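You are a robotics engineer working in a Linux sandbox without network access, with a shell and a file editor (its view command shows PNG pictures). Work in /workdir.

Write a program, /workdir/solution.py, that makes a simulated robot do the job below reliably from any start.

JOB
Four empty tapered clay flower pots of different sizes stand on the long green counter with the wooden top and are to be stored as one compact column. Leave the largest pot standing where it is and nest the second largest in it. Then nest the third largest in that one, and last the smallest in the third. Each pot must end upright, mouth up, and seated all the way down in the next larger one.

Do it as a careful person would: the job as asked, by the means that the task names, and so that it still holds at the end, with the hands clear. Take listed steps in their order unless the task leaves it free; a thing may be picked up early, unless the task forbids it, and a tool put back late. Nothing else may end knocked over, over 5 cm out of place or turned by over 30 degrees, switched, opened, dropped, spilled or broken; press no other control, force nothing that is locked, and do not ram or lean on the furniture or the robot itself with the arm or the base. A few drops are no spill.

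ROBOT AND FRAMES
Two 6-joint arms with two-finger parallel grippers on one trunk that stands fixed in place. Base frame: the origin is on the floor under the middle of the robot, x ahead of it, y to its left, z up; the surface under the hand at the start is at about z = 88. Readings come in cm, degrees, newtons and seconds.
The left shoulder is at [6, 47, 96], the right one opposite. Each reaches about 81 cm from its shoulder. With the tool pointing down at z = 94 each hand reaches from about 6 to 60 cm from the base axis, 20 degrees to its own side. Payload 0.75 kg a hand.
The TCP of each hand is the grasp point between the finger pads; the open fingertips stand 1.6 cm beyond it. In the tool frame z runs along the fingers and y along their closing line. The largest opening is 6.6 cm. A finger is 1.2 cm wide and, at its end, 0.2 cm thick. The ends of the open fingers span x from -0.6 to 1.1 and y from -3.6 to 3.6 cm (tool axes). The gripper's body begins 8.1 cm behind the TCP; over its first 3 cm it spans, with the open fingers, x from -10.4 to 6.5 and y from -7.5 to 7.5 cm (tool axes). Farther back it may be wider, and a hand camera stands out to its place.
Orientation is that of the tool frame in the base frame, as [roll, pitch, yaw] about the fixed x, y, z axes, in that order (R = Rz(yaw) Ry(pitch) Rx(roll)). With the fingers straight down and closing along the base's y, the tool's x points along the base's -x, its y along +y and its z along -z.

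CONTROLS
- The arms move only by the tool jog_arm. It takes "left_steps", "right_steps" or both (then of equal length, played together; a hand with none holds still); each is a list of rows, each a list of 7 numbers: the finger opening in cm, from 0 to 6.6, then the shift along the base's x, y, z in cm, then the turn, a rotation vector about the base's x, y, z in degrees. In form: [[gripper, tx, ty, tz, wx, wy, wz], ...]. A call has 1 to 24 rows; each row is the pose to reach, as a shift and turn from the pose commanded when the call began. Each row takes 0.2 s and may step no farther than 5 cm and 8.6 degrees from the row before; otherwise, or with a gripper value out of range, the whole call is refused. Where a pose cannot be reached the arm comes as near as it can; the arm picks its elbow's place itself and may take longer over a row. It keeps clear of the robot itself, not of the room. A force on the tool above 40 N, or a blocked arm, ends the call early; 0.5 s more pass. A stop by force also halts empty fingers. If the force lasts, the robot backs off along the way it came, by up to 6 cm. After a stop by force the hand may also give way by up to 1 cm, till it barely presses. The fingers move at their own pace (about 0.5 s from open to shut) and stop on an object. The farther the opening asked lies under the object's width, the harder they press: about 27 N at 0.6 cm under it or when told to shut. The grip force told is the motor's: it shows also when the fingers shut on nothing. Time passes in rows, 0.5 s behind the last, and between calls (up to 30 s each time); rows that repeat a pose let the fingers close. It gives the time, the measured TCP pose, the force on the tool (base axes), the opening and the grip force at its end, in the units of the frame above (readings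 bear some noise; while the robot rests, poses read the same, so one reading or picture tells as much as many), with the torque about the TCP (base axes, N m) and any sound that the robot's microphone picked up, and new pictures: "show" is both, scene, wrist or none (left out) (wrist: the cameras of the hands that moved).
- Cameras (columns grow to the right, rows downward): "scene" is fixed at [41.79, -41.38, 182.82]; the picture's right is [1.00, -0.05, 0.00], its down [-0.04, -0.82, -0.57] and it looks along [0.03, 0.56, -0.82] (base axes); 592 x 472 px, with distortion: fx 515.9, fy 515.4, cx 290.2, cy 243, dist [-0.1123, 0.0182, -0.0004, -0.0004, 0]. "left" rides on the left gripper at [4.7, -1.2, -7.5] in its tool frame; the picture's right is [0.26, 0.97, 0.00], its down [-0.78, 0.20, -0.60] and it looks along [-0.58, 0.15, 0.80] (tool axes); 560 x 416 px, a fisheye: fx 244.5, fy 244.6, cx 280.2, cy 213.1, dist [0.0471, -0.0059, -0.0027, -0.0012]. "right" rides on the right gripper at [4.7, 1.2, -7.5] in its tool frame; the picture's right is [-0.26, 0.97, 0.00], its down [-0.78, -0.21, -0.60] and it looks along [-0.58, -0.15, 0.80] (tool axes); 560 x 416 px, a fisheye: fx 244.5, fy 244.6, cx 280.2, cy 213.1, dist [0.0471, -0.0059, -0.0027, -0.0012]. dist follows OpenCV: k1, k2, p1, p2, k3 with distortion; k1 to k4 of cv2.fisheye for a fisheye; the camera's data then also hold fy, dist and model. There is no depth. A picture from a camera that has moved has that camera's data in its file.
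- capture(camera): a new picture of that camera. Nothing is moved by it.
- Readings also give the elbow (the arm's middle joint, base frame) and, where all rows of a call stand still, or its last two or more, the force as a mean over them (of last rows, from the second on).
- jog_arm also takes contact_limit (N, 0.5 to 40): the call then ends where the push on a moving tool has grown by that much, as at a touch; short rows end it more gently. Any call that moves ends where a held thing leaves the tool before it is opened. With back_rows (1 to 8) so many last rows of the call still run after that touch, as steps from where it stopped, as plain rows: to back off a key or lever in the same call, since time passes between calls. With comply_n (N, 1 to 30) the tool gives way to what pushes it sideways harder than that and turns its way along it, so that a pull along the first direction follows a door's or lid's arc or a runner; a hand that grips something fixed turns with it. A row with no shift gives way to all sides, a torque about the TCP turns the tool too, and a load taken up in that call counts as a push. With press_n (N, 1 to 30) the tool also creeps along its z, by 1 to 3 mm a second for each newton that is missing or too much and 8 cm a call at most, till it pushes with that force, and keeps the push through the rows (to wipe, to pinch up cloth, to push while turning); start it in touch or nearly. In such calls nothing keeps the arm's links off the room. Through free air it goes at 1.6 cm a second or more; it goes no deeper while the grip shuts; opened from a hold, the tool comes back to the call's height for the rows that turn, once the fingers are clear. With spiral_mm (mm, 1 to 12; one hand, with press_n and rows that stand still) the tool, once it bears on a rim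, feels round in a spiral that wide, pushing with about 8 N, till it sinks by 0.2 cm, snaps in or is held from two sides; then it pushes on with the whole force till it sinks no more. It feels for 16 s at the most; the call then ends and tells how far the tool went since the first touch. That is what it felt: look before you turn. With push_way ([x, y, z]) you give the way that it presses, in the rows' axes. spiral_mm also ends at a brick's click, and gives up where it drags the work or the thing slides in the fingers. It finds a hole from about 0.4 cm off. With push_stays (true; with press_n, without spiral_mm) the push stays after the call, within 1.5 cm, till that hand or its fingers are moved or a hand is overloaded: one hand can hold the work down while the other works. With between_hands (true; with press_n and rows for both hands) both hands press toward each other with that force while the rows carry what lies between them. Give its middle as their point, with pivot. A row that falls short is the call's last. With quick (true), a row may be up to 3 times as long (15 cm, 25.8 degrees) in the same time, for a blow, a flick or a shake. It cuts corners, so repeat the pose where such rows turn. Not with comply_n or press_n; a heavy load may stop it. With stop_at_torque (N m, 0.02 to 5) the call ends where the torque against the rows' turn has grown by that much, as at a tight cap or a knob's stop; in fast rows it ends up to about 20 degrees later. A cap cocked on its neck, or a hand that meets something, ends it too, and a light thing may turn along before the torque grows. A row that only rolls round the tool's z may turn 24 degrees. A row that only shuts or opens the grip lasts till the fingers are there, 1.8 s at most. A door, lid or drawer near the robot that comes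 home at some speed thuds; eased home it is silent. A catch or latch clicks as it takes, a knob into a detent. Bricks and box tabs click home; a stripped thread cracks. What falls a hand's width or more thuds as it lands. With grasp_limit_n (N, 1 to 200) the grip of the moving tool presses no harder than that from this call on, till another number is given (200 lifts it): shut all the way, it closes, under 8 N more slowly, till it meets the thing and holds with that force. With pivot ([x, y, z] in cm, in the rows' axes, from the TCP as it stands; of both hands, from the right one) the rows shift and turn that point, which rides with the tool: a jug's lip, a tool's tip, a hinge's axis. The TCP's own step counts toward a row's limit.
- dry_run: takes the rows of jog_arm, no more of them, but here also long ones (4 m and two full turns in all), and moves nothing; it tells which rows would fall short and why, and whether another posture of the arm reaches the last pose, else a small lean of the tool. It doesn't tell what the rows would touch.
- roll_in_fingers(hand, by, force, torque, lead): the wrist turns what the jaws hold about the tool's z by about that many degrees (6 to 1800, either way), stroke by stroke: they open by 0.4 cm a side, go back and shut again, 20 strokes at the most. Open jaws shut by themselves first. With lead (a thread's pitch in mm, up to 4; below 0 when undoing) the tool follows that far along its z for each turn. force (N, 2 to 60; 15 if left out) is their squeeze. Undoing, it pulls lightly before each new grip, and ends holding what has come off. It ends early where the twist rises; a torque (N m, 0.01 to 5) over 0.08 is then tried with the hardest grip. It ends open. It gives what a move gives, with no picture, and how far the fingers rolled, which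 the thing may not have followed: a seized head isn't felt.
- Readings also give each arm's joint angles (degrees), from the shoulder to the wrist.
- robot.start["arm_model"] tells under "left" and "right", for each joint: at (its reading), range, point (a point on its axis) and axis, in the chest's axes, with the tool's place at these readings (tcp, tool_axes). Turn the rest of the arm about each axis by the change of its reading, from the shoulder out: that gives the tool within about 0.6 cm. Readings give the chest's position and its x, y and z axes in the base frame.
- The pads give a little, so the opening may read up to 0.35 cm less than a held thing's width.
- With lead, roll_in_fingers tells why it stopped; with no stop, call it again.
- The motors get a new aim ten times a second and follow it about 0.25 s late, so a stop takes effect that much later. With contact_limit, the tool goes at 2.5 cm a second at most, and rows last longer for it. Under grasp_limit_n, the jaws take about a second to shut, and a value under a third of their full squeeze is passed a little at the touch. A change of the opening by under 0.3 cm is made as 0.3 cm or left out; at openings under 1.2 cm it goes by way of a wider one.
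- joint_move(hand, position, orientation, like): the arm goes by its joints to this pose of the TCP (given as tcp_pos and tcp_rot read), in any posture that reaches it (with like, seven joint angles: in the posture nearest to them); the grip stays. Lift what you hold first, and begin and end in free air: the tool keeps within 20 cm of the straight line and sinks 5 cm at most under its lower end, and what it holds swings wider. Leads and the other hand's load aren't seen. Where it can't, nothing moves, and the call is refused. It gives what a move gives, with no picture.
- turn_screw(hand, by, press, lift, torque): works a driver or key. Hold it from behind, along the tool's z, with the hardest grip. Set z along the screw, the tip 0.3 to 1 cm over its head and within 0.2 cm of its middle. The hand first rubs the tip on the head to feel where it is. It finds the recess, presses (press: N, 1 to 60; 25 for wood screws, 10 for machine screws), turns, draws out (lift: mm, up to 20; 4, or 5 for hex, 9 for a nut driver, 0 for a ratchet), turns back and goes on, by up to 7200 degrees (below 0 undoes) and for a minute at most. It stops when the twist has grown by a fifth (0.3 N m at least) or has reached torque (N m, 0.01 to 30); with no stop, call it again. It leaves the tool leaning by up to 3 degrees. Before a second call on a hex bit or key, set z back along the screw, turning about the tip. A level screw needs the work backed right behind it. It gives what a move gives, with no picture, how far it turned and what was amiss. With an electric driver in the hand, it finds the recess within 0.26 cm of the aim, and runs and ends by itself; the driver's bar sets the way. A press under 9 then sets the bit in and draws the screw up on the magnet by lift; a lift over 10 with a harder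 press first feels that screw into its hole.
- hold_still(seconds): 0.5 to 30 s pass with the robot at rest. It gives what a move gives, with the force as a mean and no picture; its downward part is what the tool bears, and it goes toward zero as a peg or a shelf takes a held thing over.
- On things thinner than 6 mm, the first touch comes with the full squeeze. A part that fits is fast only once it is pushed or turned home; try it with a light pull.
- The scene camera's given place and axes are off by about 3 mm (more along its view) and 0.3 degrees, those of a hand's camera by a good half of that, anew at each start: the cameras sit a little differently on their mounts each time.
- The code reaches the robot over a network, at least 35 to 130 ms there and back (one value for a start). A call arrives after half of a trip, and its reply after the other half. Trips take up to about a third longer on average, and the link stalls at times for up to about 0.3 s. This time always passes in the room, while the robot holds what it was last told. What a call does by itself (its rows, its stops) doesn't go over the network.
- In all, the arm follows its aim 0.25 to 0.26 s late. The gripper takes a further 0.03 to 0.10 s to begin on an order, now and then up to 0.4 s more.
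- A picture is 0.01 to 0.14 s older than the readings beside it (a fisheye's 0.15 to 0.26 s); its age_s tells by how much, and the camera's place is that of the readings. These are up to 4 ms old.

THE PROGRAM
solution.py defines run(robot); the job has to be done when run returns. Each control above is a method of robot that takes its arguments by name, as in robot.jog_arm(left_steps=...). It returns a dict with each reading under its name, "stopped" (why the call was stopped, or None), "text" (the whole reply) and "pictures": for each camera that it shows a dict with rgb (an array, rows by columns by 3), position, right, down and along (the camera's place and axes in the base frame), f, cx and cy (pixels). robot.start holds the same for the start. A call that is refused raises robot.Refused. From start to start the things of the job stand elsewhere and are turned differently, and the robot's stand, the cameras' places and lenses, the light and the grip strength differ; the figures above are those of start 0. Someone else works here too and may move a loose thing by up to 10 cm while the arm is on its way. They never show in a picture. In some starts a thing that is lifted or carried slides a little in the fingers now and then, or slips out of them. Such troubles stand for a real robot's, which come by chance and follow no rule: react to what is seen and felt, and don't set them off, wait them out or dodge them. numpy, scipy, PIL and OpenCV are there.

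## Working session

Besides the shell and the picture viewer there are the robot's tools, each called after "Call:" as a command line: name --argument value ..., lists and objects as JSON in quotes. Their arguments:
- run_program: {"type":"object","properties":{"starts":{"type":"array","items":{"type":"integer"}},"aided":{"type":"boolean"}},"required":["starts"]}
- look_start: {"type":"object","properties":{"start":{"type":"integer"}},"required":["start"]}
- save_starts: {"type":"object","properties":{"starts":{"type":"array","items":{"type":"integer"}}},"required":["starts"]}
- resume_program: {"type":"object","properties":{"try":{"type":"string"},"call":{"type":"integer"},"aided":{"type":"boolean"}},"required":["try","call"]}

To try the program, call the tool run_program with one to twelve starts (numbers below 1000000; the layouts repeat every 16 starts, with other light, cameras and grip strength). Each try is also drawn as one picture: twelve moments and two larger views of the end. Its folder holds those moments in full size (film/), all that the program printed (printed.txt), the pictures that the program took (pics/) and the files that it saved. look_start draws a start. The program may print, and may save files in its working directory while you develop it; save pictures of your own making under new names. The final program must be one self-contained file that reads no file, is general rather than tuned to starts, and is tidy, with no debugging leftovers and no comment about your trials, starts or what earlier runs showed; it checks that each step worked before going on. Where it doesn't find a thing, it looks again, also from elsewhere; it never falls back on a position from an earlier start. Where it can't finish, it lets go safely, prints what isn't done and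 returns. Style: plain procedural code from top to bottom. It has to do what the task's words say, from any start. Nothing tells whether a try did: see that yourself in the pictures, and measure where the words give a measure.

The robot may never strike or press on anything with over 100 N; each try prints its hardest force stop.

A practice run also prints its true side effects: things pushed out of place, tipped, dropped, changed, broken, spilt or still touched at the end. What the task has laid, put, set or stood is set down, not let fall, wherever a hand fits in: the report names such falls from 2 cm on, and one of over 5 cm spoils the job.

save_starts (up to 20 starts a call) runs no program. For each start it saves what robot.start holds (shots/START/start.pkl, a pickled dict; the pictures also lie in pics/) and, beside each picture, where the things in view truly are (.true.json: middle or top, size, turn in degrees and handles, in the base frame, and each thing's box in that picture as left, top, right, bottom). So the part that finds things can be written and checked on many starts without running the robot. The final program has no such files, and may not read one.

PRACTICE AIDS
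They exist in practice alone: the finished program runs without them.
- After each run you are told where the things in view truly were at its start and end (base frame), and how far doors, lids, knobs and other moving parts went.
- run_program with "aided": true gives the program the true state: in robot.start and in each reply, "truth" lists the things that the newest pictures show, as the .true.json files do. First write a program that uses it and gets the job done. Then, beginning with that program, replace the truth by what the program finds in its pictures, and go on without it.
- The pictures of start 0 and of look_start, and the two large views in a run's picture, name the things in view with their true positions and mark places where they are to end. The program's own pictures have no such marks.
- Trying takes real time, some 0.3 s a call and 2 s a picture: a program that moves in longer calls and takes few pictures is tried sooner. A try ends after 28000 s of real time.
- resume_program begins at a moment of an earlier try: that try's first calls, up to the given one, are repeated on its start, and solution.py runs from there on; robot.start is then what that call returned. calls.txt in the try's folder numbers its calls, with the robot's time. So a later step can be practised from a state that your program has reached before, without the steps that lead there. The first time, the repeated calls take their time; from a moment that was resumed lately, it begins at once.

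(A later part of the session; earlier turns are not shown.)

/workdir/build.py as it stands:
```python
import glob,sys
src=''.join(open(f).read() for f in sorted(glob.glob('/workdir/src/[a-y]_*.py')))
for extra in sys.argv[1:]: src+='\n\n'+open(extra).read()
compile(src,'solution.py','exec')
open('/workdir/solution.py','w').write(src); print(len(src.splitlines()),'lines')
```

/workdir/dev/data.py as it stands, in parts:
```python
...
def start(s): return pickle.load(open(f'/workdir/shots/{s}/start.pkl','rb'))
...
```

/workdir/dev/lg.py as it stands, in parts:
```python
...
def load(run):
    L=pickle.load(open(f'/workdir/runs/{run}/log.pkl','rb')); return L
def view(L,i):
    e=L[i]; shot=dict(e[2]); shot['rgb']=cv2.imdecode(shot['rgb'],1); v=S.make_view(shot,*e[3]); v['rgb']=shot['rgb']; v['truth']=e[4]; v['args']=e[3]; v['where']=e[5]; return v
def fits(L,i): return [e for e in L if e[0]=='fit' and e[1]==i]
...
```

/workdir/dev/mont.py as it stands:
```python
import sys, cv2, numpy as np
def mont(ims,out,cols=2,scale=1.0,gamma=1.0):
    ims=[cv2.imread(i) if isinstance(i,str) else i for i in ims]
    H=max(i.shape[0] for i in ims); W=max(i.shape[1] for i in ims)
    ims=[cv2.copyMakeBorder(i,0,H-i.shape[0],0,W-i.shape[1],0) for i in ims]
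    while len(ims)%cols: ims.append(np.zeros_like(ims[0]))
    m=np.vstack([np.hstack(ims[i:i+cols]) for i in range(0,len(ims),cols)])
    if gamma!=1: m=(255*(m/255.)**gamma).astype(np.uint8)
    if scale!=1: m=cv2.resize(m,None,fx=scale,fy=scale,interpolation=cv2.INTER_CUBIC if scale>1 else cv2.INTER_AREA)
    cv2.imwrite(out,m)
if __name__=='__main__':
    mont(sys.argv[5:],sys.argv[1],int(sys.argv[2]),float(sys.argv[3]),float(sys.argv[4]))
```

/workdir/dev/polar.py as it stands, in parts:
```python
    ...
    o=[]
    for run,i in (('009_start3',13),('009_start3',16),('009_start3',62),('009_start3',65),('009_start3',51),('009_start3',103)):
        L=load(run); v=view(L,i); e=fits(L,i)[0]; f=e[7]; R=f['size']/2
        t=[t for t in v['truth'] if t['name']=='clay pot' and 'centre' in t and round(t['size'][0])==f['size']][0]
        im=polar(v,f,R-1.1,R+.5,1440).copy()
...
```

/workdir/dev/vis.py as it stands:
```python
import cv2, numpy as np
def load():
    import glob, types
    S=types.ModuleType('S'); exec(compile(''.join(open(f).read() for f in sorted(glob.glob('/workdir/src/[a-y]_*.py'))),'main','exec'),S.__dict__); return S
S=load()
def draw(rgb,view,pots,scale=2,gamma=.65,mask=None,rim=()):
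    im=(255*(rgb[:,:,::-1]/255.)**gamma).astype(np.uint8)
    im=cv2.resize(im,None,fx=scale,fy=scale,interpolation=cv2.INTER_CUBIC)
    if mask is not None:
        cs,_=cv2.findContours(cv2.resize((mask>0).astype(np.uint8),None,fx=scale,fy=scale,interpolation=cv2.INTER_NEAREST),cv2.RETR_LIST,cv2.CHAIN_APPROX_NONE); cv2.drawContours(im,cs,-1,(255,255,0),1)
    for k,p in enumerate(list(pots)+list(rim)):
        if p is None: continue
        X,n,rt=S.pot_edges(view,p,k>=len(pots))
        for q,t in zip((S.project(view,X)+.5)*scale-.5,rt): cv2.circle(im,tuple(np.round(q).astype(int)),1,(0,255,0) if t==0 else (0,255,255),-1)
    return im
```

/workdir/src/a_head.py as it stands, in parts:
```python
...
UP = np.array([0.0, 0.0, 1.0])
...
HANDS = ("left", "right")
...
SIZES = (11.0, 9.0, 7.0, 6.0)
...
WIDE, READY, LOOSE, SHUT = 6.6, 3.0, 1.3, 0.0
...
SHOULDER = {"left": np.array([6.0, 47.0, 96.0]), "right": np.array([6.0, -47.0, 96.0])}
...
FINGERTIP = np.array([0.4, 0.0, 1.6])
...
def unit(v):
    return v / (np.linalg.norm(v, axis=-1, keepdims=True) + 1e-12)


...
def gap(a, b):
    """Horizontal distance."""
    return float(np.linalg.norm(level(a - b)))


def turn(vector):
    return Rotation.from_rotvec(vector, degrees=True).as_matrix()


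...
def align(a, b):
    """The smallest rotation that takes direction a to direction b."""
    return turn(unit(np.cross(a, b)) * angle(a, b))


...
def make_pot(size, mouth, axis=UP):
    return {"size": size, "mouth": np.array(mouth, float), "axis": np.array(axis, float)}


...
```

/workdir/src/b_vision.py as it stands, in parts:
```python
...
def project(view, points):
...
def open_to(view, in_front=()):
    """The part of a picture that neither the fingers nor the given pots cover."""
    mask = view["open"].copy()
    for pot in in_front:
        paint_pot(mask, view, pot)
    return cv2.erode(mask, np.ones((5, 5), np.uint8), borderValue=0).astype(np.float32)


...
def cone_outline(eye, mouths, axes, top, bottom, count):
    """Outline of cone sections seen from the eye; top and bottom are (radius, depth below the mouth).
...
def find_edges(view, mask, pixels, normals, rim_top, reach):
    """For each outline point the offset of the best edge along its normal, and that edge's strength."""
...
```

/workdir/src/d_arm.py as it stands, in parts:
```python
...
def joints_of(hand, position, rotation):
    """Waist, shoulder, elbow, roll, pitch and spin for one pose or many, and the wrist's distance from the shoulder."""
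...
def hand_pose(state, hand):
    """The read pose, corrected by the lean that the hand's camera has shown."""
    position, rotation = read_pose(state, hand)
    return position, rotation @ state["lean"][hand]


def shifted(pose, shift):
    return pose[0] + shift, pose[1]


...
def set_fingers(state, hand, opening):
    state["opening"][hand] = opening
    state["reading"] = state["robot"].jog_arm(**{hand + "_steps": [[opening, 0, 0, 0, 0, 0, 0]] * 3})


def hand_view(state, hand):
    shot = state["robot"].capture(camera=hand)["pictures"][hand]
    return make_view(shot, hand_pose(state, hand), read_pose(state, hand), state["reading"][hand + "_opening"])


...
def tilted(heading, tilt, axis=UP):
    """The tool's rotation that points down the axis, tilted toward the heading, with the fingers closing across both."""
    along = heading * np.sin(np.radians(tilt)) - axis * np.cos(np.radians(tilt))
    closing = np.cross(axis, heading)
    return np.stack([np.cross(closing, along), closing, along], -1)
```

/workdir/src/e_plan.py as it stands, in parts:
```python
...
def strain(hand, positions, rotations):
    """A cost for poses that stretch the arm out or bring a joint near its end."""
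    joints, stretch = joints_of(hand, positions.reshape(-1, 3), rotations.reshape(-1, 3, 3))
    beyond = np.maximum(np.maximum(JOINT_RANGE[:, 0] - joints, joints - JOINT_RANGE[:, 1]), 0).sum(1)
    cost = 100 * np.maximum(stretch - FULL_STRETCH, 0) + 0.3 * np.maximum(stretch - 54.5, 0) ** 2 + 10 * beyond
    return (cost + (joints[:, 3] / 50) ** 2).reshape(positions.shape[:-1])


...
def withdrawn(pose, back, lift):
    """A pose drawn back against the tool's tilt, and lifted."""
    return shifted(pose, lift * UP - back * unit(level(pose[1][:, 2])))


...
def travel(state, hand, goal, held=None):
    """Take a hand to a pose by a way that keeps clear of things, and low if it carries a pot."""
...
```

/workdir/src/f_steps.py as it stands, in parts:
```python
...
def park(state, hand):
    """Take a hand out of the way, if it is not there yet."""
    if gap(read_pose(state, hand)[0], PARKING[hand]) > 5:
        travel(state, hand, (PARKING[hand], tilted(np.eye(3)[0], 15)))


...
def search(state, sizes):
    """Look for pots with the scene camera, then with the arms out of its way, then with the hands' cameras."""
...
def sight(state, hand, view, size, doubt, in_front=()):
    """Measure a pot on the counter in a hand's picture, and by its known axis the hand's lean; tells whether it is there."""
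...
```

View /workdir/tmp/a.png

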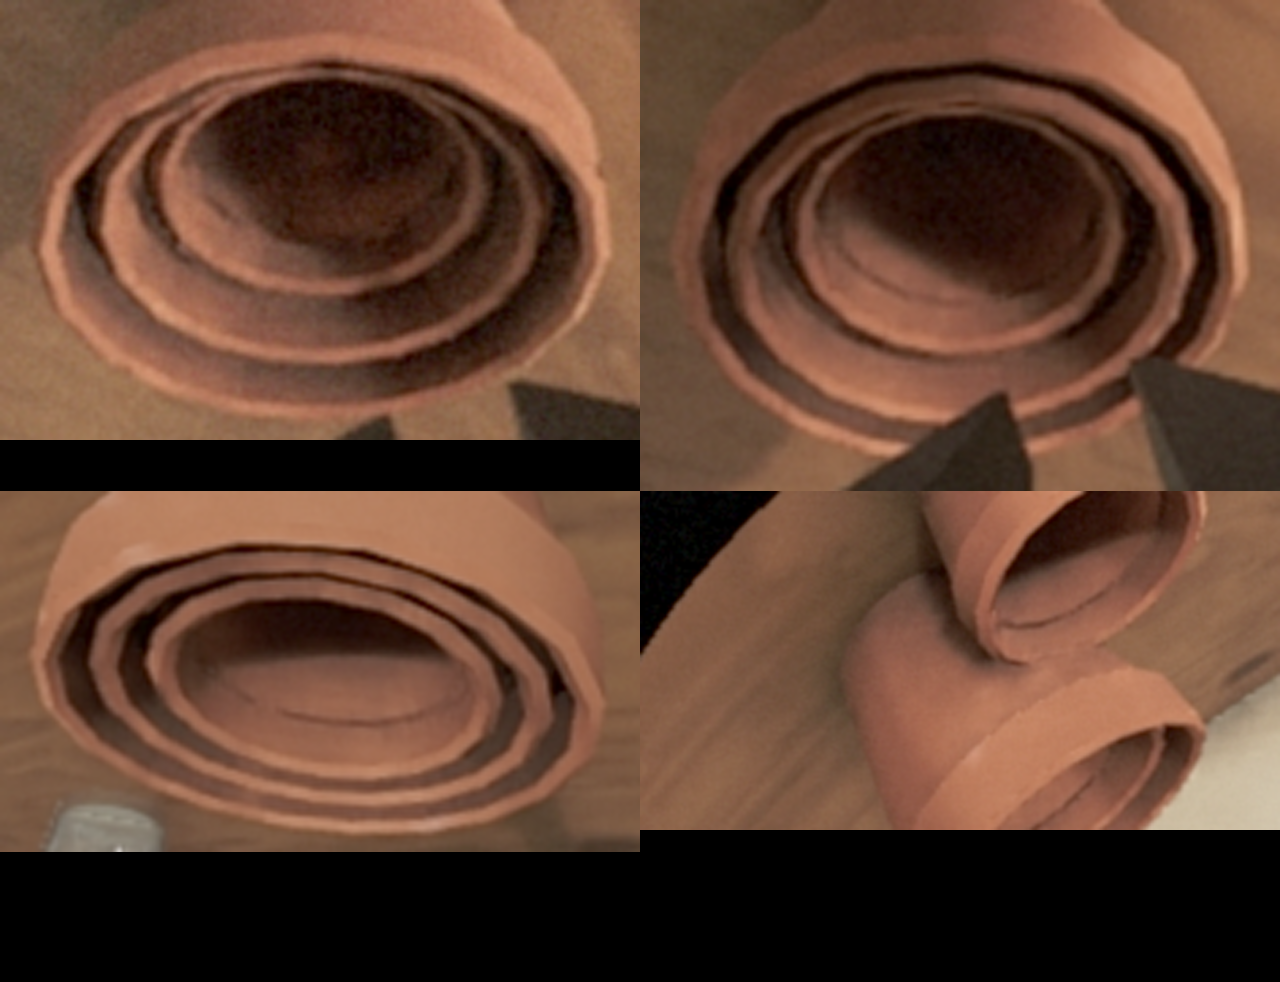

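```bash
cd /workdir; cut -c1-175 runs/004_start8/printed.txt | awk 'NF>3' | sed 's/F \[[^]]*\]//' | head -50
```

```text
pre [36.19, 6.84, 98.97] [-180.0, 25.1, 122.2]  op 2.99 0.1 | [32.8, 4.8, 92.0] 0 [88.0, 96.1] | [46.6, -5.0, 92.9] 0 
down [36.36, 7.19, 96.65] [-180.0, 25.4, 122.1]  op 2.99 0.2 | [32.8, 4.8, 92.0] 0 [88.0, 96.1] | [46.6, -5.0, 92.9] 0 
at [36.4, 7.25, 96.1] [-179.9, 24.8, 122.6]  op 2.99 0.0 | [32.8, 4.8, 92.0] 0 [88.0, 96.1] | [46.6, -5.0, 92.9] 0 
shut [36.38, 7.25, 96.06] [179.9, 24.7, 122.5]  op 1.04 32.7 | [33.3, 5.0, 92.2] 2 [87.8, 96.5] | [46.6, -5.0, 92.9] 0 
lift [36.35, 7.33, 97.63] [179.9, 22.7, 122.3]  op 1.01 33.2 | [33.2, 5.2, 93.7] 3 [89.4, 98.0] | [46.6, -5.0, 92.9] 0 
over [45.55, 0.25, 108.78] [179.9, 26.9, 125.9]  op 1.01 32.8 | [42.6, -2.2, 104.7] 2 [100.4, 109.0] | [46.6, -5.0, 92.9] 0 
lower [45.65, 0.27, 108.65] [179.9, 26.9, 126.0]  op 1.01 33.1 | [42.7, -2.2, 104.6] 2 [100.3, 108.9] | [46.6, -5.0, 92.9] 0 
low [45.65, 0.27, 108.65] [179.9, 26.9, 126.0]  op 1.01 33.1 | [42.7, -2.2, 104.5] 2 [100.3, 108.8] | [46.6, -5.0, 92.9] 0 
lower [45.7, 0.25, 108.61] [180.0, 26.9, 126.3]  op 1.01 33.2 | [42.8, -2.3, 104.5] 2 [100.3, 108.8] | [46.6, -5.0, 92.9] 0 
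lower [45.73, 0.22, 108.56] [180.0, 26.9, 126.3]  op 1.01 33.4 | [42.8, -2.3, 104.5] 2 [100.3, 108.8] | [46.6, -5.0, 92.9] 0 
lower [45.84, 0.14, 108.43] [179.9, 27.0, 126.3]  op 1.01 33.0 | [42.9, -2.3, 104.4] 2 [100.1, 108.6] | [46.6, -5.0, 92.9] 0 
low [45.84, 0.14, 108.43] [179.9, 27.0, 126.3]  op 1.01 33.0 | [42.9, -2.3, 104.4] 2 [100.1, 108.6] | [46.6, -5.0, 92.9] 0 
lower [45.85, 0.15, 108.37] [179.9, 27.0, 126.3]  op 1.01 32.6 | [42.9, -2.4, 104.3] 2 [100.0, 108.6] | [46.6, -5.0, 92.9] 0 
lower [45.95, 0.13, 108.29] [179.9, 26.9, 126.4]  op 1.01 33.4 | [43.0, -2.3, 104.2] 2 [99.9, 108.5] | [46.6, -5.0, 92.9] 0 
lower [45.98, 0.13, 108.19] [-180.0, 26.9, 126.4]  op 1.01 33.0 | [43.1, -2.4, 104.1] 2 [99.9, 108.4] | [46.6, -5.0, 92.9] 0 
low [45.98, 0.13, 108.19] [-180.0, 26.9, 126.4]  op 1.01 33.0 | [43.1, -2.4, 104.1] 2 [99.9, 108.4] | [46.6, -5.0, 92.9] 0 
lower [46.12, 0.11, 107.94] [-180.0, 26.8, 126.5]  op 1.01 33.3 | [43.2, -2.4, 103.9] 2 [99.6, 108.1] | [46.6, -5.0, 92.9] 0 
lower [46.14, 0.11, 107.9] [-180.0, 26.8, 126.5]  op 1.01 32.7 | [43.2, -2.4, 103.8] 2 [99.6, 108.1] | [46.6, -5.0, 92.9] 0 
lower [46.22, 0.13, 107.86] [180.0, 26.7, 126.5]  op 1.01 33.0 | [43.3, -2.3, 103.8] 2 [99.5, 108.0] | [46.6, -5.0, 92.9] 0 
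low [46.22, 0.13, 107.86] [180.0, 26.7, 126.5]  op 1.01 33.0 | [43.3, -2.3, 103.8] 2 [99.5, 108.0] | [46.6, -5.0, 92.9] 0 
lower [46.34, 0.01, 107.66] [179.9, 26.9, 126.5]  op 1.01 33.0 | [43.4, -2.5, 103.6] 2 [99.3, 107.8] | [46.6, -5.0, 92.9] 0 
lower [46.35, 0.01, 107.67] [179.9, 27.0, 126.5]  op 1.01 33.2 | [43.4, -2.5, 103.6] 2 [99.3, 107.9] | [46.6, -5.0, 92.9] 0 
lower [46.4, -0.04, 107.62] [179.8, 27.0, 126.4]  op 1.01 33.0 | [43.5, -2.5, 103.5] 2 [99.2, 107.8] | [46.6, -5.0, 92.9] 0 
low [46.4, -0.04, 107.62] [179.8, 27.0, 126.4]  op 1.01 33.0 | [43.5, -2.5, 103.5] 2 [99.2, 107.8] | [46.6, -5.0, 92.9] 0 
lower [46.47, -0.1, 107.54] [179.8, 27.1, 126.4]  op 1.01 33.3 | [43.6, -2.6, 103.5] 2 [99.2, 107.7] | [46.6, -5.0, 92.9] 0 
lower [46.51, -0.09, 107.52] [179.8, 27.1, 126.4]  op 1.01 32.9 | [43.6, -2.6, 103.4] 2 [99.1, 107.7] | [46.6, -5.0, 92.9] 0 
end [46.51, -0.09, 107.52] [179.8, 27.1, 126.4]  op 1.01 32.9 | [43.6, -2.6, 103.4] 2 [99.1, 107.7] | [46.6, -5.0, 92.9] 0 
open [46.53, -0.06, 107.56] [179.9, 27.2, 126.5]  op 1.33 1.4 | [44.4, -2.9, 101.7] 14 [96.2, 107.2] | [46.5, -4.7, 93.1] 3 
up [46.54, -0.07, 107.57] [179.9, 27.3, 126.5]  op 1.33 0.6 | [44.4, -2.9, 101.7] 14 [96.3, 107.2] | [46.5, -4.7, 93.1] 3 
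pre [49.07, -25.89, 97.44] [-179.7, 25.0, -157.5]  op 2.99 0.0 | [50.2, -28.8, 91.1] 0 [88.0, 94.3] | [46.6, -5.0, 92.9] 0 
down [48.94, -25.79, 94.75] [-180.0, 25.0, -157.5]  op 2.99 0.0 | [50.2, -28.8, 91.1] 0 [88.0, 94.3] | [46.6, -5.0, 92.9] 0 
at [48.94, -25.8, 94.61] [-180.0, 24.9, -157.5]  op 2.99 0.0 | [50.2, -28.8, 91.1] 0 [88.0, 94.3] | [46.6, -5.0, 92.9] 0 
shut [48.99, -25.83, 94.62] [180.0, 25.1, -157.3]  op 0.65 32.9 | [50.1, -28.6, 91.1] 0 [88.0, 94.3] | [46.6, -5.0, 92.9] 0 
lift [48.72, -25.88, 95.67] [179.9, 22.5, -157.8]  op 0.58 33.1 | [49.6, -28.3, 91.8] 8 [88.0, 95.6] | [46.6, -5.0, 92.9] 0 
over [44.47, -2.62, 105.58] [-180.0, 25.2, -134.2]  op 0.58 33.3 | [46.2, -4.1, 101.5] 8 [97.8, 105.3] | [46.6, -5.0, 92.9] 0 
lower [44.75, -3.14, 104.95] [-179.9, 24.1, -133.8]  op 0.58 32.9 | [46.5, -4.6, 101.0] 8 [97.2, 104.7] | [46.6, -5.0, 92.9] 0 
low [44.75, -3.14, 104.95] [-179.9, 24.1, -133.8]  op 0.58 32.9 | [46.5, -4.6, 100.9] 8 [97.2, 104.7] | [46.6, -5.0, 92.9] 0 
lower [44.88, -3.46, 102.85] [-179.9, 23.1, -133.8]  op 0.58 32.9 | [46.6, -5.0, 98.8] 8 [95.0, 102.6] | [46.6, -5.0, 92.9] 0 
lower [44.81, -3.59, 101.85] [-179.9, 23.1, -133.7]  op 0.58 32.9 | [46.5, -5.2, 97.9] 8 [94.1, 101.7] | [46.6, -5.0, 92.9] 0 
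lower [44.91, -3.42, 101.43] [-179.9, 23.7, -133.7]  op 0.58 33.0 | [46.6, -5.0, 97.4] 8 [93.6, 101.2] | [46.6, -5.0, 92.9] 0 
low [44.91, -3.42, 101.43] [-179.9, 23.7, -133.7]  op 0.58 33.0 | [46.6, -5.0, 97.4] 8 [93.6, 101.2] | [46.6, -5.0, 92.9] 0 
lower [44.9, -3.51, 100.32] [-179.9, 23.6, -133.7]  op 0.58 33.6 | [46.6, -5.1, 96.3] 8 [92.5, 100.1] | [46.6, -5.0, 92.9] 0 
lower [44.96, -3.46, 99.65] [-179.9, 23.9, -133.7]  op 0.58 33.1 | [46.7, -5.0, 95.6] 8 [91.9, 99.4] | [46.6, -5.0, 92.9] 0 
lower [44.87, -3.54, 98.47] [-180.0, 23.7, -133.9]  op 0.58 33.3 | [46.6, -5.1, 94.4] 8 [90.6, 98.3] | [46.6, -5.0, 92.9] 0 
low [44.87, -3.54, 98.47] [-180.0, 23.7, -133.9]  op 0.58 33.3 | [46.6, -5.1, 94.4] 8 [90.6, 98.3] | [46.6, -5.0, 92.9] 0 
lower [44.77, -3.52, 97.63] [179.9, 23.9, -133.9]  op 0.58 32.7 | [46.6, -5.1, 93.6] 8 [89.8, 97.4] | [46.6, -5.0, 92.9] 0 
lower [44.77, -3.5, 96.97] [179.9, 24.3, -133.9]  op 0.58 33.5 | [46.6, -5.1, 92.9] 8 [89.1, 96.8] | [46.6, -5.0, 92.9] 0 
end [44.77, -3.5, 96.97] [179.9, 24.3, -133.9]  op 0.58 33.5 | [46.6, -5.1, 92.9] 8 [89.1, 96.7] | [46.6, -5.0, 92.9] 0 
open [44.9, -3.55, 96.95] [180.0, 24.3, -134.0]  op 1.3 0.1 | [46.2, -4.8, 91.6] 0 [88.5, 94.8] | [46.2, -5.0, 92.9] 0 
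up [44.96, -3.44, 103.58] [-179.9, 24.3, -133.9]  op 1.3 0.0 | [46.2, -4.8, 91.6] 0 [88.5, 94.8] | [46.2, -5.0, 92.9] 0 
```

```bash
cd /workdir/dev; cat > calib.py <<'E'
from lg import *
from scipy.optimize import least_squares
import collections
runs=['008_start0','008_start8','009_start0','009_start13','009_start3','009_start8']
def edges(v,pot,yaw,sh):
    """polygon rim edges + round body; returns pts, tangents, kind"""
    D=pot['size']; wall,col,sw,fw=sh; R=S.align(S.UP,pot['axis']); m=pot['mouth']; ax=pot['axis']
    a=np.radians(np.arange(96)*3.75+1.875); k=np.round(a/(np.pi/8))*(np.pi/8); pr=1/np.cos(a-k)
    a=a+np.radians(yaw); k=k+np.radians(yaw)
    sp=np.stack([np.cos(a),np.sin(a),0*a],1)@R.T; tn=np.stack([-np.sin(k),np.cos(k),0*a],1)@R.T; nr=np.cross(tn,ax)
    P=[];T=[];K=[];O=[]
    out=m+sp*(pr*D/2)[:,None]; inn=m+sp*(pr*(D/2-wall))[:,None]
    return out,inn,out-col*D*ax,tn,nr
def model(v,pot,yaw,sh,sel=None):
    D=pot['size']; wall,col,sw,fw=sh
    out,inn,low,tn,nr=edges(v,pot,yaw,sh)
    b,bt,seen=(x[0] for x in S.cone_outline(v['eye'],pot['mouth'][None],pot['axis'][None],(sw/2*D,col*D),(fw/2*D,.9*D),64))
    P=np.vstack([out,inn,low,b]); T=np.vstack([tn,tn,tn,bt])
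    if sel is None:
        face=np.sum(nr*S.unit(v['eye']-out),1)
        rays=b-v['eye']; to=v['eye']-pot['mouth']; rise=to@pot['axis']
        for dep in (0,col*D/2,col*D):
            c=rays*((-dep-rise)/(rays@pot['axis']))[:,None]+to+dep*pot['axis']; seen=seen&(np.linalg.norm(c,axis=1)>D/2+.1)
        # collar bottom only where it is a silhouette against the counter
        rl=low-v['eye']; hid=np.zeros(96,bool)
        for s in np.linspace(0,1,8):
            dep=(col+s*(.9-col))*D; c=rl*((-dep-rise)/(rl@pot['axis']))[:,None]+to+dep*pot['axis']; hid|=np.linalg.norm(c,axis=1)<(sw+s*(fw-sw))*D/2+.1
        kind=np.r_[np.where(face<-.02,0,-1),np.where(face>-.35,1,-1),np.where((face>.02)&~hid,2,-1),np.where(seen,3,-1)]
        return P,T,kind
    return P[sel]
data=collections.defaultdict(list)
for r in runs:
    L=load(r); cnt=collections.Counter()
    for i,e in enumerate(L):
        if e[0]=='view' and 'pick' in e[5] and 'nest' in e[5]:
            F=fits(L,i)
            if not F or F[0][7]['match']<.7 or 'sight' not in F[0][8]: continue
            f=F[0][7]
            if cnt[f['size']]>=5: continue
            cnt[f['size']]+=1; v=view(L,i)
            t=[t for t in v['truth'] if t['name']=='clay pot' and 'centre' in t and round(t['size'][0])==f['size']]
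            if t: data[f['size']].append((v,S.make_pot(f['size'],f['mouth'],f['axis']),t[0]['yaw'],S.open_to(v)))
def moved(p,x): return S.make_pot(p['size'],p['mouth']+x[:3],S.turn([x[3],x[4],0])@p['axis'])
for D,V in data.items():
    sh=np.array([.4,.172,.915,.63]); pots=[d[1] for d in V]
    for reach in (5,4,3,2.5,2,2):
        H=np.zeros((4,4)); g=np.zeros(4); keep=[]; rs=collections.defaultdict(list)
        for (v,_,yaw,mask),p in zip(V,pots):
            P,T,kind=model(v,p,yaw,sh); sel=kind>=0; P,T,kind=P[sel],T[sel],kind[sel]
            px=S.project(v,P); n=S.unit(S.project(v,P+.01*T)-px)[:,::-1]*[1,-1]
            inw=np.where(kind[:,None]<=1,p['mouth'],p['mouth']-.4*D*p['axis'])-P
            n*=-np.sign(np.sum(n*(S.project(v,P+.01*inw)-px),1,keepdims=True))
            off,st,us=S.find_edges(v,mask,px,n,np.where(kind==1,-1,0),reach)
            J=np.stack([np.sum((S.project(v,model(v,moved(p,x[:5]),yaw,sh+x[5:],sel))-px)*n,1)/1e-3 for x in 1e-3*np.eye(9)],1)
            w=st*(st>.3)/(1+(off/(reach/2))**2)**2
            A=(J.T*w)@J+np.diag([.01]*5+[0]*4); b=(J.T*w)@off
            Ai=np.linalg.inv(A[:5,:5]); H+=A[5:,5:]-A[5:,:5]@Ai@A[:5,5:]; g+=b[5:]-A[5:,:5]@Ai@b[:5]; keep.append((Ai,A[:5,5:],b[:5]))
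            for k in range(4): rs[k]+=list(off[(kind==k)&(st>.3)])
        ds=np.linalg.solve(H,g)*1.3; sh=sh+ds; pots=[moved(p,Ai@(b-B@ds)) for p,(Ai,B,b) in zip(pots,keep)]
    print(D,len(V),sh.round(3),'col cm',(sh[1]*D).round(2),'step',((1-sh[2])*D/2).round(2),'rms',[f'{np.std(rs[k]):.2f}({len(rs[k])})' for k in range(4)],'shift',np.mean([(p['mouth']-d[1]['mouth'])@d[0]['axes'].T for p,d in zip(pots,V)],0).round(2))
E
python calib.py
```

```text
9.0 18 [0.44  0.18  0.943 0.628] col cm 1.62 step 0.26 rms ['0.88(564)', '0.66(660)', '0.75(142)', '0.50(455)'] shift [ 0.01 -0.    0.08]
7.0 17 [0.516 0.169 0.949 0.628] col cm 1.18 step 0.18 rms ['0.60(621)', '0.54(709)', '0.67(196)', '0.47(520)'] shift [ 0.01 -0.03  0.06]
6.0 5 [0.481 0.154 0.974 0.613] col cm 0.92 step 0.08 rms ['0.80(119)', '0.48(205)', '0.27(10)', '0.45(143)'] shift [ 0.03 -0.03  0.02]
```

```bash
cd /workdir/dev; cat > t_wall.py <<'E'
from lg import *
rows=[]
def prof(v,f,dz,R):
    side=S.unit(np.cross(f['axis'],v['eye']-f['mouth'])); tow=np.cross(side,f['axis'])
    r=np.arange(-R-.9,R+.9,.02); P=f['mouth']+dz*f['axis']+r[None,:,None]*side+np.linspace(-.25,.25,7)[:,None,None]*tow
    px=S.project(v,P).astype(np.float32); return r,cv2.remap(v['rgb'].astype(np.float32),px[...,0],px[...,1],cv2.INTER_CUBIC).mean(0).mean(1)
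for run,i in (('009_start3',103),('009_start13',94),('009_start0',124),('009_start3',51),('009_start13',49),('009_start3',13),('009_start3',62)):
    L=load(run); v=view(L,i); f=fits(L,i)[0][7]; r,p=prof(v,f,0,5.5)
    im=np.full((130,1290,3),255,np.uint8)
    for x in np.arange(-6,6.1,.5): cv2.line(im,(int(645+100*x),0),(int(645+100*x),130),(200,200,200) if x%1 else (150,150,255))
    cv2.polylines(im,[np.c_[645+100*r,128-p*125/p.max()].astype(np.int32)],False,(0,0,0),1,cv2.LINE_AA); cv2.putText(im,f"{run} {i} {f['size']}",(540,15),0,.5,(200,0,0)); rows.append(im)
cv2.imwrite('/workdir/tmp/a.png',np.vstack(rows))
E
python t_wall.py
```

```text
(no output)
```

View /workdir/tmp/a.png

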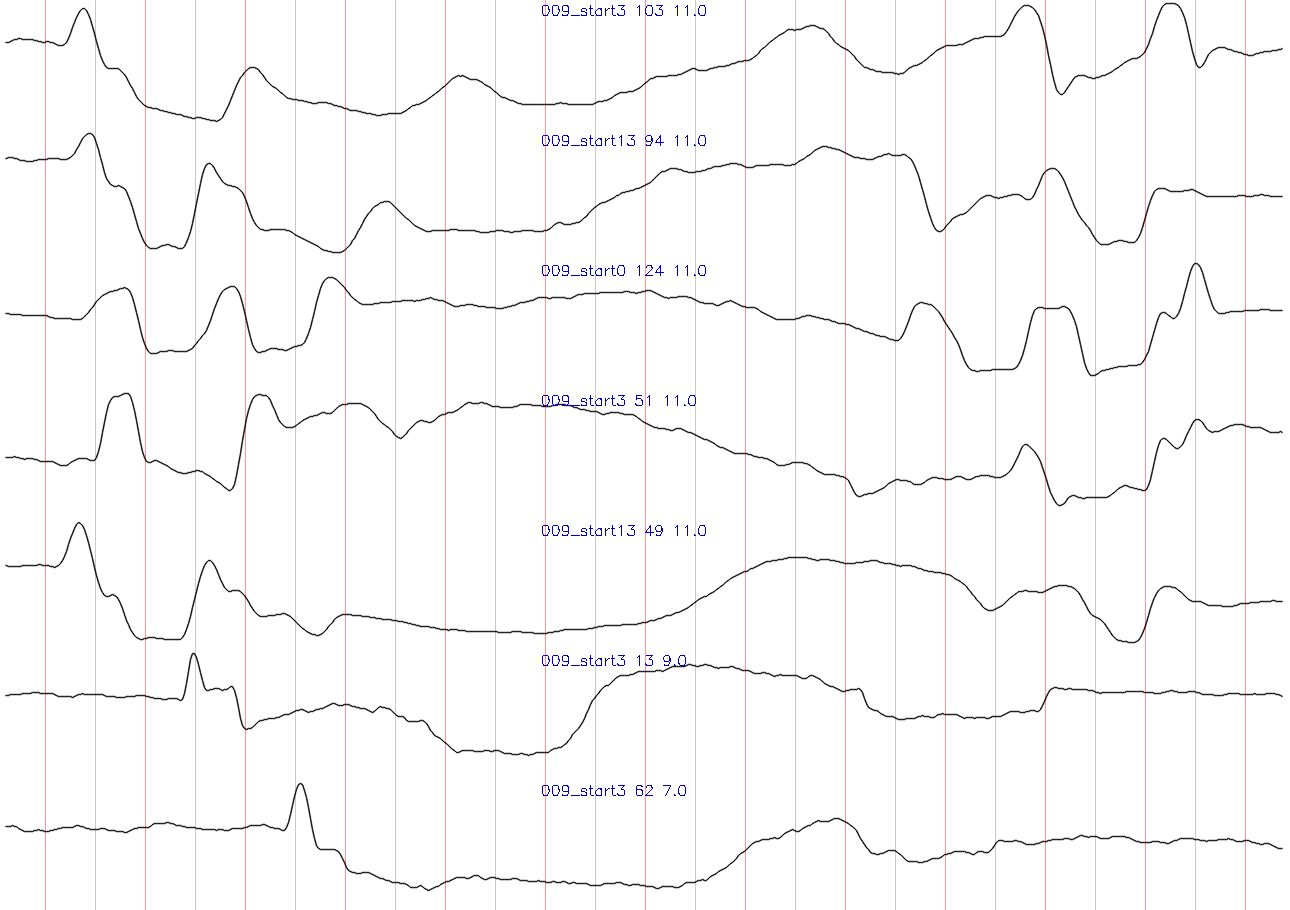

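```bash
cd /workdir; cat > dev/x_wall.py <<'E'
def run(robot):
    state = {"robot": robot, "reading": robot.start, "pots": {}, "held": None, "off_centre": np.zeros(3),
             "fixtures": np.zeros((0, 5)), "lean": {hand: np.eye(3) for hand in HANDS}, "opening": {hand: WIDE for hand in HANDS}}
    search(state, SIZES)
    def truth(): return {round(t['size'][0]):t for t in robot.capture(camera='scene')['truth'] if t['name']=='clay pot' and 'centre' in t}
    T=truth(); print({k:(t['centre'],t['yaw']) for k,t in T.items()})
    def squeeze(hand,back):
        o=[]
        for n in (2,5,10,20,200):
            r=robot.jog_arm(**{hand+'_steps':[[0,0,0,0,0,0,0]]*8},grasp_limit_n=n); o.append((n,r[hand+'_opening'],r[hand+'_grip_force']))
        print(o); set_fingers(state,hand,back)
    for size,outer in ((6.0,True),(6.0,False),(7.0,False),(9.0,False),(11.0,False)):
        p=state['pots'][size]; hand=min(HANDS,key=lambda h:gap(p['mouth'],SHOULDER[h]))
        park(state,HANDS[hand=='left'])
        d=p['mouth']-SHOULDER[hand]; yaw=truth()[size]['yaw']; a=np.degrees(np.arctan2(d[1],d[0])); a=np.radians(yaw+22.5*round((a-yaw)/22.5)); h=np.array([np.cos(a),np.sin(a),0])
        for tilt in range(0,60,3):
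            R=tilted(h,tilt)
            def pose():
                m=state['pots'][size]['mouth']; tip=m+(0 if outer else (size-.5)/2)*R[:,1]+.6*(np.tan(np.radians(tilt))/2*h-UP)
                return tip-R@FINGERTIP,R
            if strain(hand,withdrawn(pose(),0,3.5)[0],R)<8: break
        w=WIDE if outer else READY
        set_fingers(state,hand,w); travel(state,hand,withdrawn(pose(),5,5))
        for st,db in ((2.5,3),(0,1.4),(0,.7)):
            sight(state,hand,hand_view(state,hand),size,db); reach(state,hand,[withdrawn(pose(),0,st)],.15,1)
        print(size,outer,hand,tilt,(pose()[0]-hand_pose(state,hand)[0]).round(2)); squeeze(hand,w)
        reach(state,hand,[shifted(hand_pose(state,hand),4*UP)])
E
python build.py dev/x_wall.py
```

```text
966 lines
```

Call:
run_program --starts '[8]' --aided true

```text
start 8: the program crashed; ended at 141 s after 88 calls; force stops 0; side effects: none; picture: runs/010_start8/film.png
truly, at the start (base frame, cm): clay pot middle [32.8, 4.8, 92.0], turned -7.0 degrees; clay pot top [46.6, -5.0, 88.5], turned 82.0 degrees; clay pot middle [50.2, -28.8, 91.1], turned 179.0 degrees; clay pot top [32.8, 4.8, 88.5], turned -7.0 degrees; clay pot middle [36.1, -31.2, 90.7], turned -96.0 degrees; clay pot top [50.2, -28.8, 88.5], turned 179.0 degrees; batter jug middle [36.9, 39.8, 93.0], turned 30.0 degrees; waffle iron lid middle [47.8, 67.0, 98.0], turned to -0.0 degrees (shut 0.0, open 105.0); waffle iron middle [49.5, 67.0, 92.7], turned -90.0 degrees; coffee mill crank middle [65.6, -33.8, 109.5], turned to 0.0 degrees (shut 0.0, open 360.0); clay pot middle [46.6, -5.0, 92.9], turned 82.0 degrees; cream jug middle [62.6, 32.6, 94.0], turned 10.0 degrees
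truly, at the end (base frame, cm): clay pot middle [33.1, 4.3, 92.0], turned 1.0 degrees; clay pot top [46.6, -5.0, 88.5], turned 82.0 degrees; clay pot middle [50.2, -28.6, 91.1], turned 179.0 degrees; clay pot top [33.1, 4.3, 88.5], turned 1.0 degrees; clay pot middle [36.2, -31.0, 90.7], turned -97.0 degrees; clay pot top [50.2, -28.6, 88.5], turned 179.0 degrees; batter jug middle [36.9, 39.8, 93.0], turned 30.0 degrees; waffle iron lid middle [47.8, 67.0, 98.0], turned to -0.0 degrees (shut 0.0, open 105.0); kettle lid middle [55.1, -68.5, 109.5], turned to -0.0 degrees (shut 0.0, open 82.0); waffle iron middle [49.5, 67.0, 92.7], turned -90.0 degrees; kettle switch middle [45.4, -73.7, 91.8], turned to 0.0 degrees (shut 0.0, open 14.0); coffee mill crank middle [65.6, -33.8, 109.5], turned to 0.0 degrees (shut 0.0, open 360.0); kettle middle [55.0, -71.3, 99.4], turned -90.0 degrees; slice of bread middle [32.4, -78.0, 88.7]; kettle base middle [55.0, -68.2, 89.1], turned -90.0 degrees; cream jug middle [62.6, 32.6, 94.0], turned 10.0 degrees
truly, parts that move: waffle iron lid turns from 0 (shut) to 105 (open) degrees: -0 at the start, -0 to -0 on the way, -0 at the end; coffee mill crank turns from 0 (shut) to 360 (open) degrees: 0 at the start, 0 to 0 on the way, 0 at the end; Bougies drawer slides from 0 (shut) to 409 (open) mm: 0 at the start, 0 to 0 on the way, 0 at the end; Moules drawer slides from 0 (shut) to 409 (open) mm: 0 at the start, 0 to 0 on the way, 0 at the end; Bouchons drawer slides from 0 (shut) to 409 (open) mm: 0 at the start, 0 to 0 on the way, 0 at the end; Serviettes drawer slides from 0 (shut) to 409 (open) mm: 0 at the start, 0 to 0 on the way, 0 at the end; kettle lid turns from 0 (shut) to 82 (open) degrees: -0 at the start, -0 to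 -0 on the way, -0 at the end; kettle switch turns from 0 (shut) to 14 (open) degrees: 0 at the start, 0 to 0 on the way, 0 at the end
{9: ([32.8, 4.8, 92.0], -7.0), 7: ([50.2, -28.8, 91.1], 179.0), 6: ([36.1, -31.2, 90.7], -96.0), 11: ([46.6, -5.0, 92.9], 82.0)}
6.0 True right 0 [ 0.01 -0.06  0.01]
[(2, 5.98, 3.9), (5, 5.98, 3.7), (10, 5.98, 9.1), (20, 5.94, 19.0), (200, 5.9, 31.8)]
6.0 False right 0 [-0.05  0.05 -0.18]
[(2, 0.43, 4.1), (5, 0.43, 4.3), (10, 0.43, 9.6), (20, 0.4, 18.7), (200, 0.36, 33.4)]
7.0 False right 0 [0.08 0.   0.04]
[(2, 0.43, 3.9), (5, 0.43, 3.6), (10, 0.43, 9.4), (20, 0.4, 19.1), (200, 0.4, 32.6)]
9.0 False left 0 [0.07 0.1  0.03]
[(2, 0.72, 3.5), (5, 0.72, 3.7), (10, 0.68, 26.9), (20, 0.68, 27.0), (200, 0.68, 26.8)]
Traceback (most recent call last):
  File "solution.py", line 954, in run
    d=p['mouth']-SHOULDER[hand]; yaw=truth()[size]['yaw']; a=np.degrees(np.arctan2(d[1],d[0])); a=np.radians(yaw+22.5*round((a-yaw)/22.5)); h=np.array([np.cos(a),np.sin(a),0])
                                     ~~~~~~~^^^^^^
KeyError: 11.0
```

```bash
cd /workdir/dev; cat > t_lag.py <<'E'
from lg import *
import matplotlib
E
cat > t_lag.py <<'E'
from lg import *
from scipy.spatial.transform import Rotation as Ro
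def rp(o,h): return np.array(o[h+'_tcp_pos']),Ro.from_euler('xyz',o[h+'_tcp_rot'],degrees=True).as_matrix()
def collect(run):
    L=load(run); st=run.split('start')[1]; import os
    s=pickle.load(open(f'/workdir/shots/{st}/start.pkl','rb')); cmd={h:rp(s,h) for h in S.HANDS}; last={h:rp(s,h) for h in S.HANDS}; out=[]
    for e in L:
        if e[0]!='call' or e[2]!='jog_arm': continue
        k,o=e[3],e[4]; h='left' if 'left_steps' in k else 'right'; rows=np.array(k[h+'_steps'])
        P=[(cmd[h][0]+r[1:4],S.turn(r[4:])@cmd[h][1]) for r in rows]
        if o['stopped'] or 'out of reach' in o['text']:
            cmd[h]=last[h]=rp(o,h); continue
        J=np.array([S.joints_of(h,*p)[0] for p in P]); j0=S.joints_of(h,*last[h])[0]; j1=S.joints_of(h,*rp(o,h))[0]
        if len(J)>4 and np.allclose(rows[-2],rows[-3]) and np.abs(rows[:,1:]).max()>0:
            p=rp(o,h); out.append(dict(h=h,n=e[1],lead=J[-2]-J[-1],hold=J[-2],end=J[-1],j0=j0,j1=j1,op=o[h+'_opening'],r=S.gap(p[0]-10*p[1][:,2],S.SHOULDER[h]),J=J))
        cmd[h]=P[-1]; last[h]=rp(o,h)
    return out
if __name__=='__main__':
  for run in sys.argv[1:]:
    D=collect(run)
    for h in S.HANDS:
        o=f'{run} {h:5}'
        for j in (0,1,2,4):
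            o+=f' | j{j}'
            for s in (1,-1):
                x=[d['hold'][j]-d['j1'][j] for d in D if d['h']==h and s*(d['j1'][j]-d['j0'][j])>.15 and s*(d['hold'][j]-d['J'][:,j]).min()>-.01 and s*(d['J'][:,j]-d['hold'][j]).max()<.01 or (d['h']==h and s*(d['j1'][j]-d['j0'][j])>.15 and (s*(d['J'][:,j]-d['hold'][j])).max()<.01)]
                o+=f' {np.mean(x):5.2f}±{np.std(x):.2f}' if x else '     -     '
        print(o)
E
python t_lag.py 008_start0 008_start8 009_start0 009_start13 009_start3 009_start8 2>&1 | grep -v Warn
python - <<'E'
import sys; sys.path.insert(0,'/workdir/dev')
from t_lag import *
for d in [d for d in collect('009_start8') if d['h']=='right'][3:34]:
    print(d['n'],f"r{d['r']:.0f} op{d['op']:.1f}",' | '.join(f"mv {d['j1'][j]-d['j0'][j]:6.2f} lead {d['lead'][j]:5.2f} lag {d['hold'][j]-d['j1'][j]:5.2f} end {d['end'][j]-d['j1'][j]:5.2f}" for j in (1,2)))
E
```

```text
008_start0 left  | j0 -0.03±0.38 -0.28±0.45 | j1  0.50±0.31 -1.70±0.42 | j2  0.83±1.36 -1.38±0.88 | j4  0.51±0.55 -0.07±0.70
008_start0 right | j0  0.49±0.00  1.13±0.79 | j1  0.73±0.00 -0.32±0.43 | j2  0.52±0.54 -0.51±0.05 | j4  0.17±0.32 -0.21±0.57
008_start8 left  | j0  0.03±0.00  0.10±0.19 | j1  0.08±0.00 -0.64±0.19 | j2  0.20±0.00 -1.33±0.40 | j4  0.95±0.00  0.31±0.37
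008_start8 right | j0  0.39±0.24  0.51±0.49 | j1  0.45±0.26 -1.23±0.78 | j2  0.02±0.42 -1.11±0.51 | j4  0.26±0.44 -0.14±0.31
009_start0 left  | j0  0.43±0.35  0.16±0.34 | j1  0.49±0.60 -1.53±1.15 | j2  0.48±1.28 -0.33±1.25 | j4 -0.04±0.90 -0.49±0.93
009_start0 right | j0  0.57±0.41  0.83±0.42 | j1  0.73±0.17 -0.71±0.78 | j2  0.07±0.85 -1.69±0.62 | j4  0.74±0.56  0.18±0.59
009_start13 left  | j0     -          -      | j1     -          -      | j2     -          -      | j4     -          -     
009_start13 right | j0  0.66±0.25  0.39±0.46 | j1  0.73±0.38 -0.85±0.60 | j2 -0.08±0.32 -0.96±0.31 | j4  0.04±0.38 -0.39±0.33
009_start3 left  | j0 -1.20±0.74 -1.02±0.36 | j1  0.69±0.60 -1.14±1.21 | j2  0.35±0.76 -0.73±0.38 | j4 -0.98±0.35 -1.12±0.31
009_start3 right | j0  0.94±0.45  1.23±0.96 | j1  0.48±0.36 -1.24±1.09 | j2  0.45±0.68 -0.33±0.51 | j4 -1.09±0.55 -1.22±0.77
009_start8 left  | j0  0.54±0.00  0.01±0.02 | j1  0.41±0.41 -0.38±0.00 | j2  0.21±0.06 -0.27±0.00 | j4     -      -0.11±0.15
009_start8 right | j0  0.38±0.25  0.16±0.28 | j1  0.81±0.77 -1.22±0.78 | j2 -0.27±0.54 -1.37±0.45 | j4  0.41±0.40  0.02±0.54
9 r54 op3.0 mv  15.10 lead  1.06 lag  0.48 end -0.58 | mv -18.91 lead -0.33 lag -1.93 end -1.60
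10 r54 op3.0 mv  -0.06 lead -0.23 lag -0.74 end -0.51 | mv  -1.17 lead -0.43 lag -1.74 end -1.30
12 r53 op3.0 mv   0.33 lead  1.03 lag  0.44 end -0.59 | mv   5.80 lead  0.48 lag -0.67 end -1.15
15 r53 op0.7 mv  -0.06 lead -1.03 lag -2.23 end -1.20 | mv  -3.29 lead -0.48 lag -1.43 end -0.95
18 r53 op0.4 mv   3.99 lead  1.05 lag  0.21 end -0.84 | mv  -6.22 lead -0.29 lag -1.40 end -1.10
19 r53 op0.4 mv   0.01 lead  0.50 lag -0.27 end -0.76 | mv  -0.03 lead  0.44 lag -0.33 end -0.77
21 r53 op0.4 mv   0.35 lead -1.06 lag -1.97 end -0.91 | mv -20.41 lead  0.34 lag -1.16 end -1.50
22 r52 op0.4 mv  -0.98 lead -1.03 lag -2.69 end -1.66 | mv   0.90 lead  0.27 lag -0.00 end -0.27
24 r52 op0.4 mv  -2.42 lead -1.03 lag -2.02 end -0.99 | mv  10.80 lead  0.26 lag -0.80 end -1.06
25 r52 op0.4 mv   0.74 lead  1.04 lag  0.30 end -0.74 | mv  -0.81 lead -0.29 lag -1.84 end -1.55
27 r52 op0.4 mv  -0.00 lead -0.10 lag -1.14 end -1.04 | mv   5.01 lead  0.40 lag  0.16 end -0.24
28 r52 op0.4 mv  -0.10 lead -0.28 lag -1.29 end -1.00 | mv   1.05 lead  0.37 lag -0.05 end -0.42
30 r52 op0.4 mv   1.02 lead  1.03 lag  0.49 end -0.55 | mv   2.29 lead  0.48 lag -0.66 end -1.14
31 r53 op0.4 mv   0.54 lead  1.03 lag  0.69 end -0.34 | mv   0.78 lead  0.47 lag -0.88 end -1.35
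33 r53 op1.3 mv   0.12 lead -1.03 lag -1.83 end -0.80 | mv  -8.86 lead -0.48 lag -1.06 end -0.58
34 r48 op1.3 mv -10.53 lead -1.07 lag -1.79 end -0.72 | mv   6.44 lead  0.33 lag -0.20 end -0.53
37 r36 op3.0 mv -21.05 lead -1.07 lag -0.90 end  0.18 | mv  39.88 lead  0.35 lag  0.08 end -0.27
38 r36 op3.0 mv   1.48 lead  1.09 lag  0.88 end -0.22 | mv   0.72 lead  0.38 lag -0.19 end -0.57
40 r43 op3.0 mv  13.56 lead  1.09 lag  0.40 end -0.68 | mv -12.40 lead -0.36 lag -1.07 end -0.70
41 r43 op3.0 mv  -0.67 lead -1.05 lag -1.50 end -0.45 | mv  -0.25 lead -0.43 lag -1.11 end -0.68
42 r43 op3.0 mv   0.28 lead  1.06 lag  0.53 end -0.53 | mv   0.28 lead  0.42 lag -0.48 end -0.90
44 r43 op3.0 mv   2.27 lead  1.05 lag  0.54 end -0.51 | mv   3.55 lead  0.43 lag -0.59 end -1.02
47 r44 op0.6 mv  -1.34 lead -1.05 lag -1.57 end -0.52 | mv  -2.89 lead -0.43 lag -1.10 end -0.67
49 r53 op0.6 mv  21.15 lead  0.00 lag  0.79 end  0.79 | mv -31.25 lead  0.00 lag -2.57 end -2.57
52 r42 op0.6 mv -23.69 lead  0.00 lag  0.77 end  0.77 | mv  34.48 lead  0.00 lag -1.82 end -1.82
55 r43 op0.6 mv   1.73 lead  1.04 lag  0.46 end -0.58 | mv   1.12 lead  0.43 lag -0.52 end -0.95
56 r42 op0.6 mv   0.40 lead  1.05 lag  0.76 end -0.29 | mv   1.53 lead  0.43 lag -0.16 end -0.59
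58 r42 op1.3 mv  -2.91 lead -1.07 lag -1.19 end -0.12 | mv  -5.26 lead -0.41 lag -1.25 end -0.84
60 r37 op3.0 mv -11.14 lead -1.09 lag -0.96 end  0.12 | mv  10.64 lead  0.37 lag -0.40 end -0.76
62 r44 op3.0 mv  14.71 lead  1.09 lag  0.81 end -0.27 | mv -12.65 lead -0.37 lag -1.47 end -1.09
63 r44 op3.0 mv  -0.17 lead -1.05 lag -1.51 end -0.46 | mv  -1.08 lead -0.42 lag -0.77 end -0.35
```

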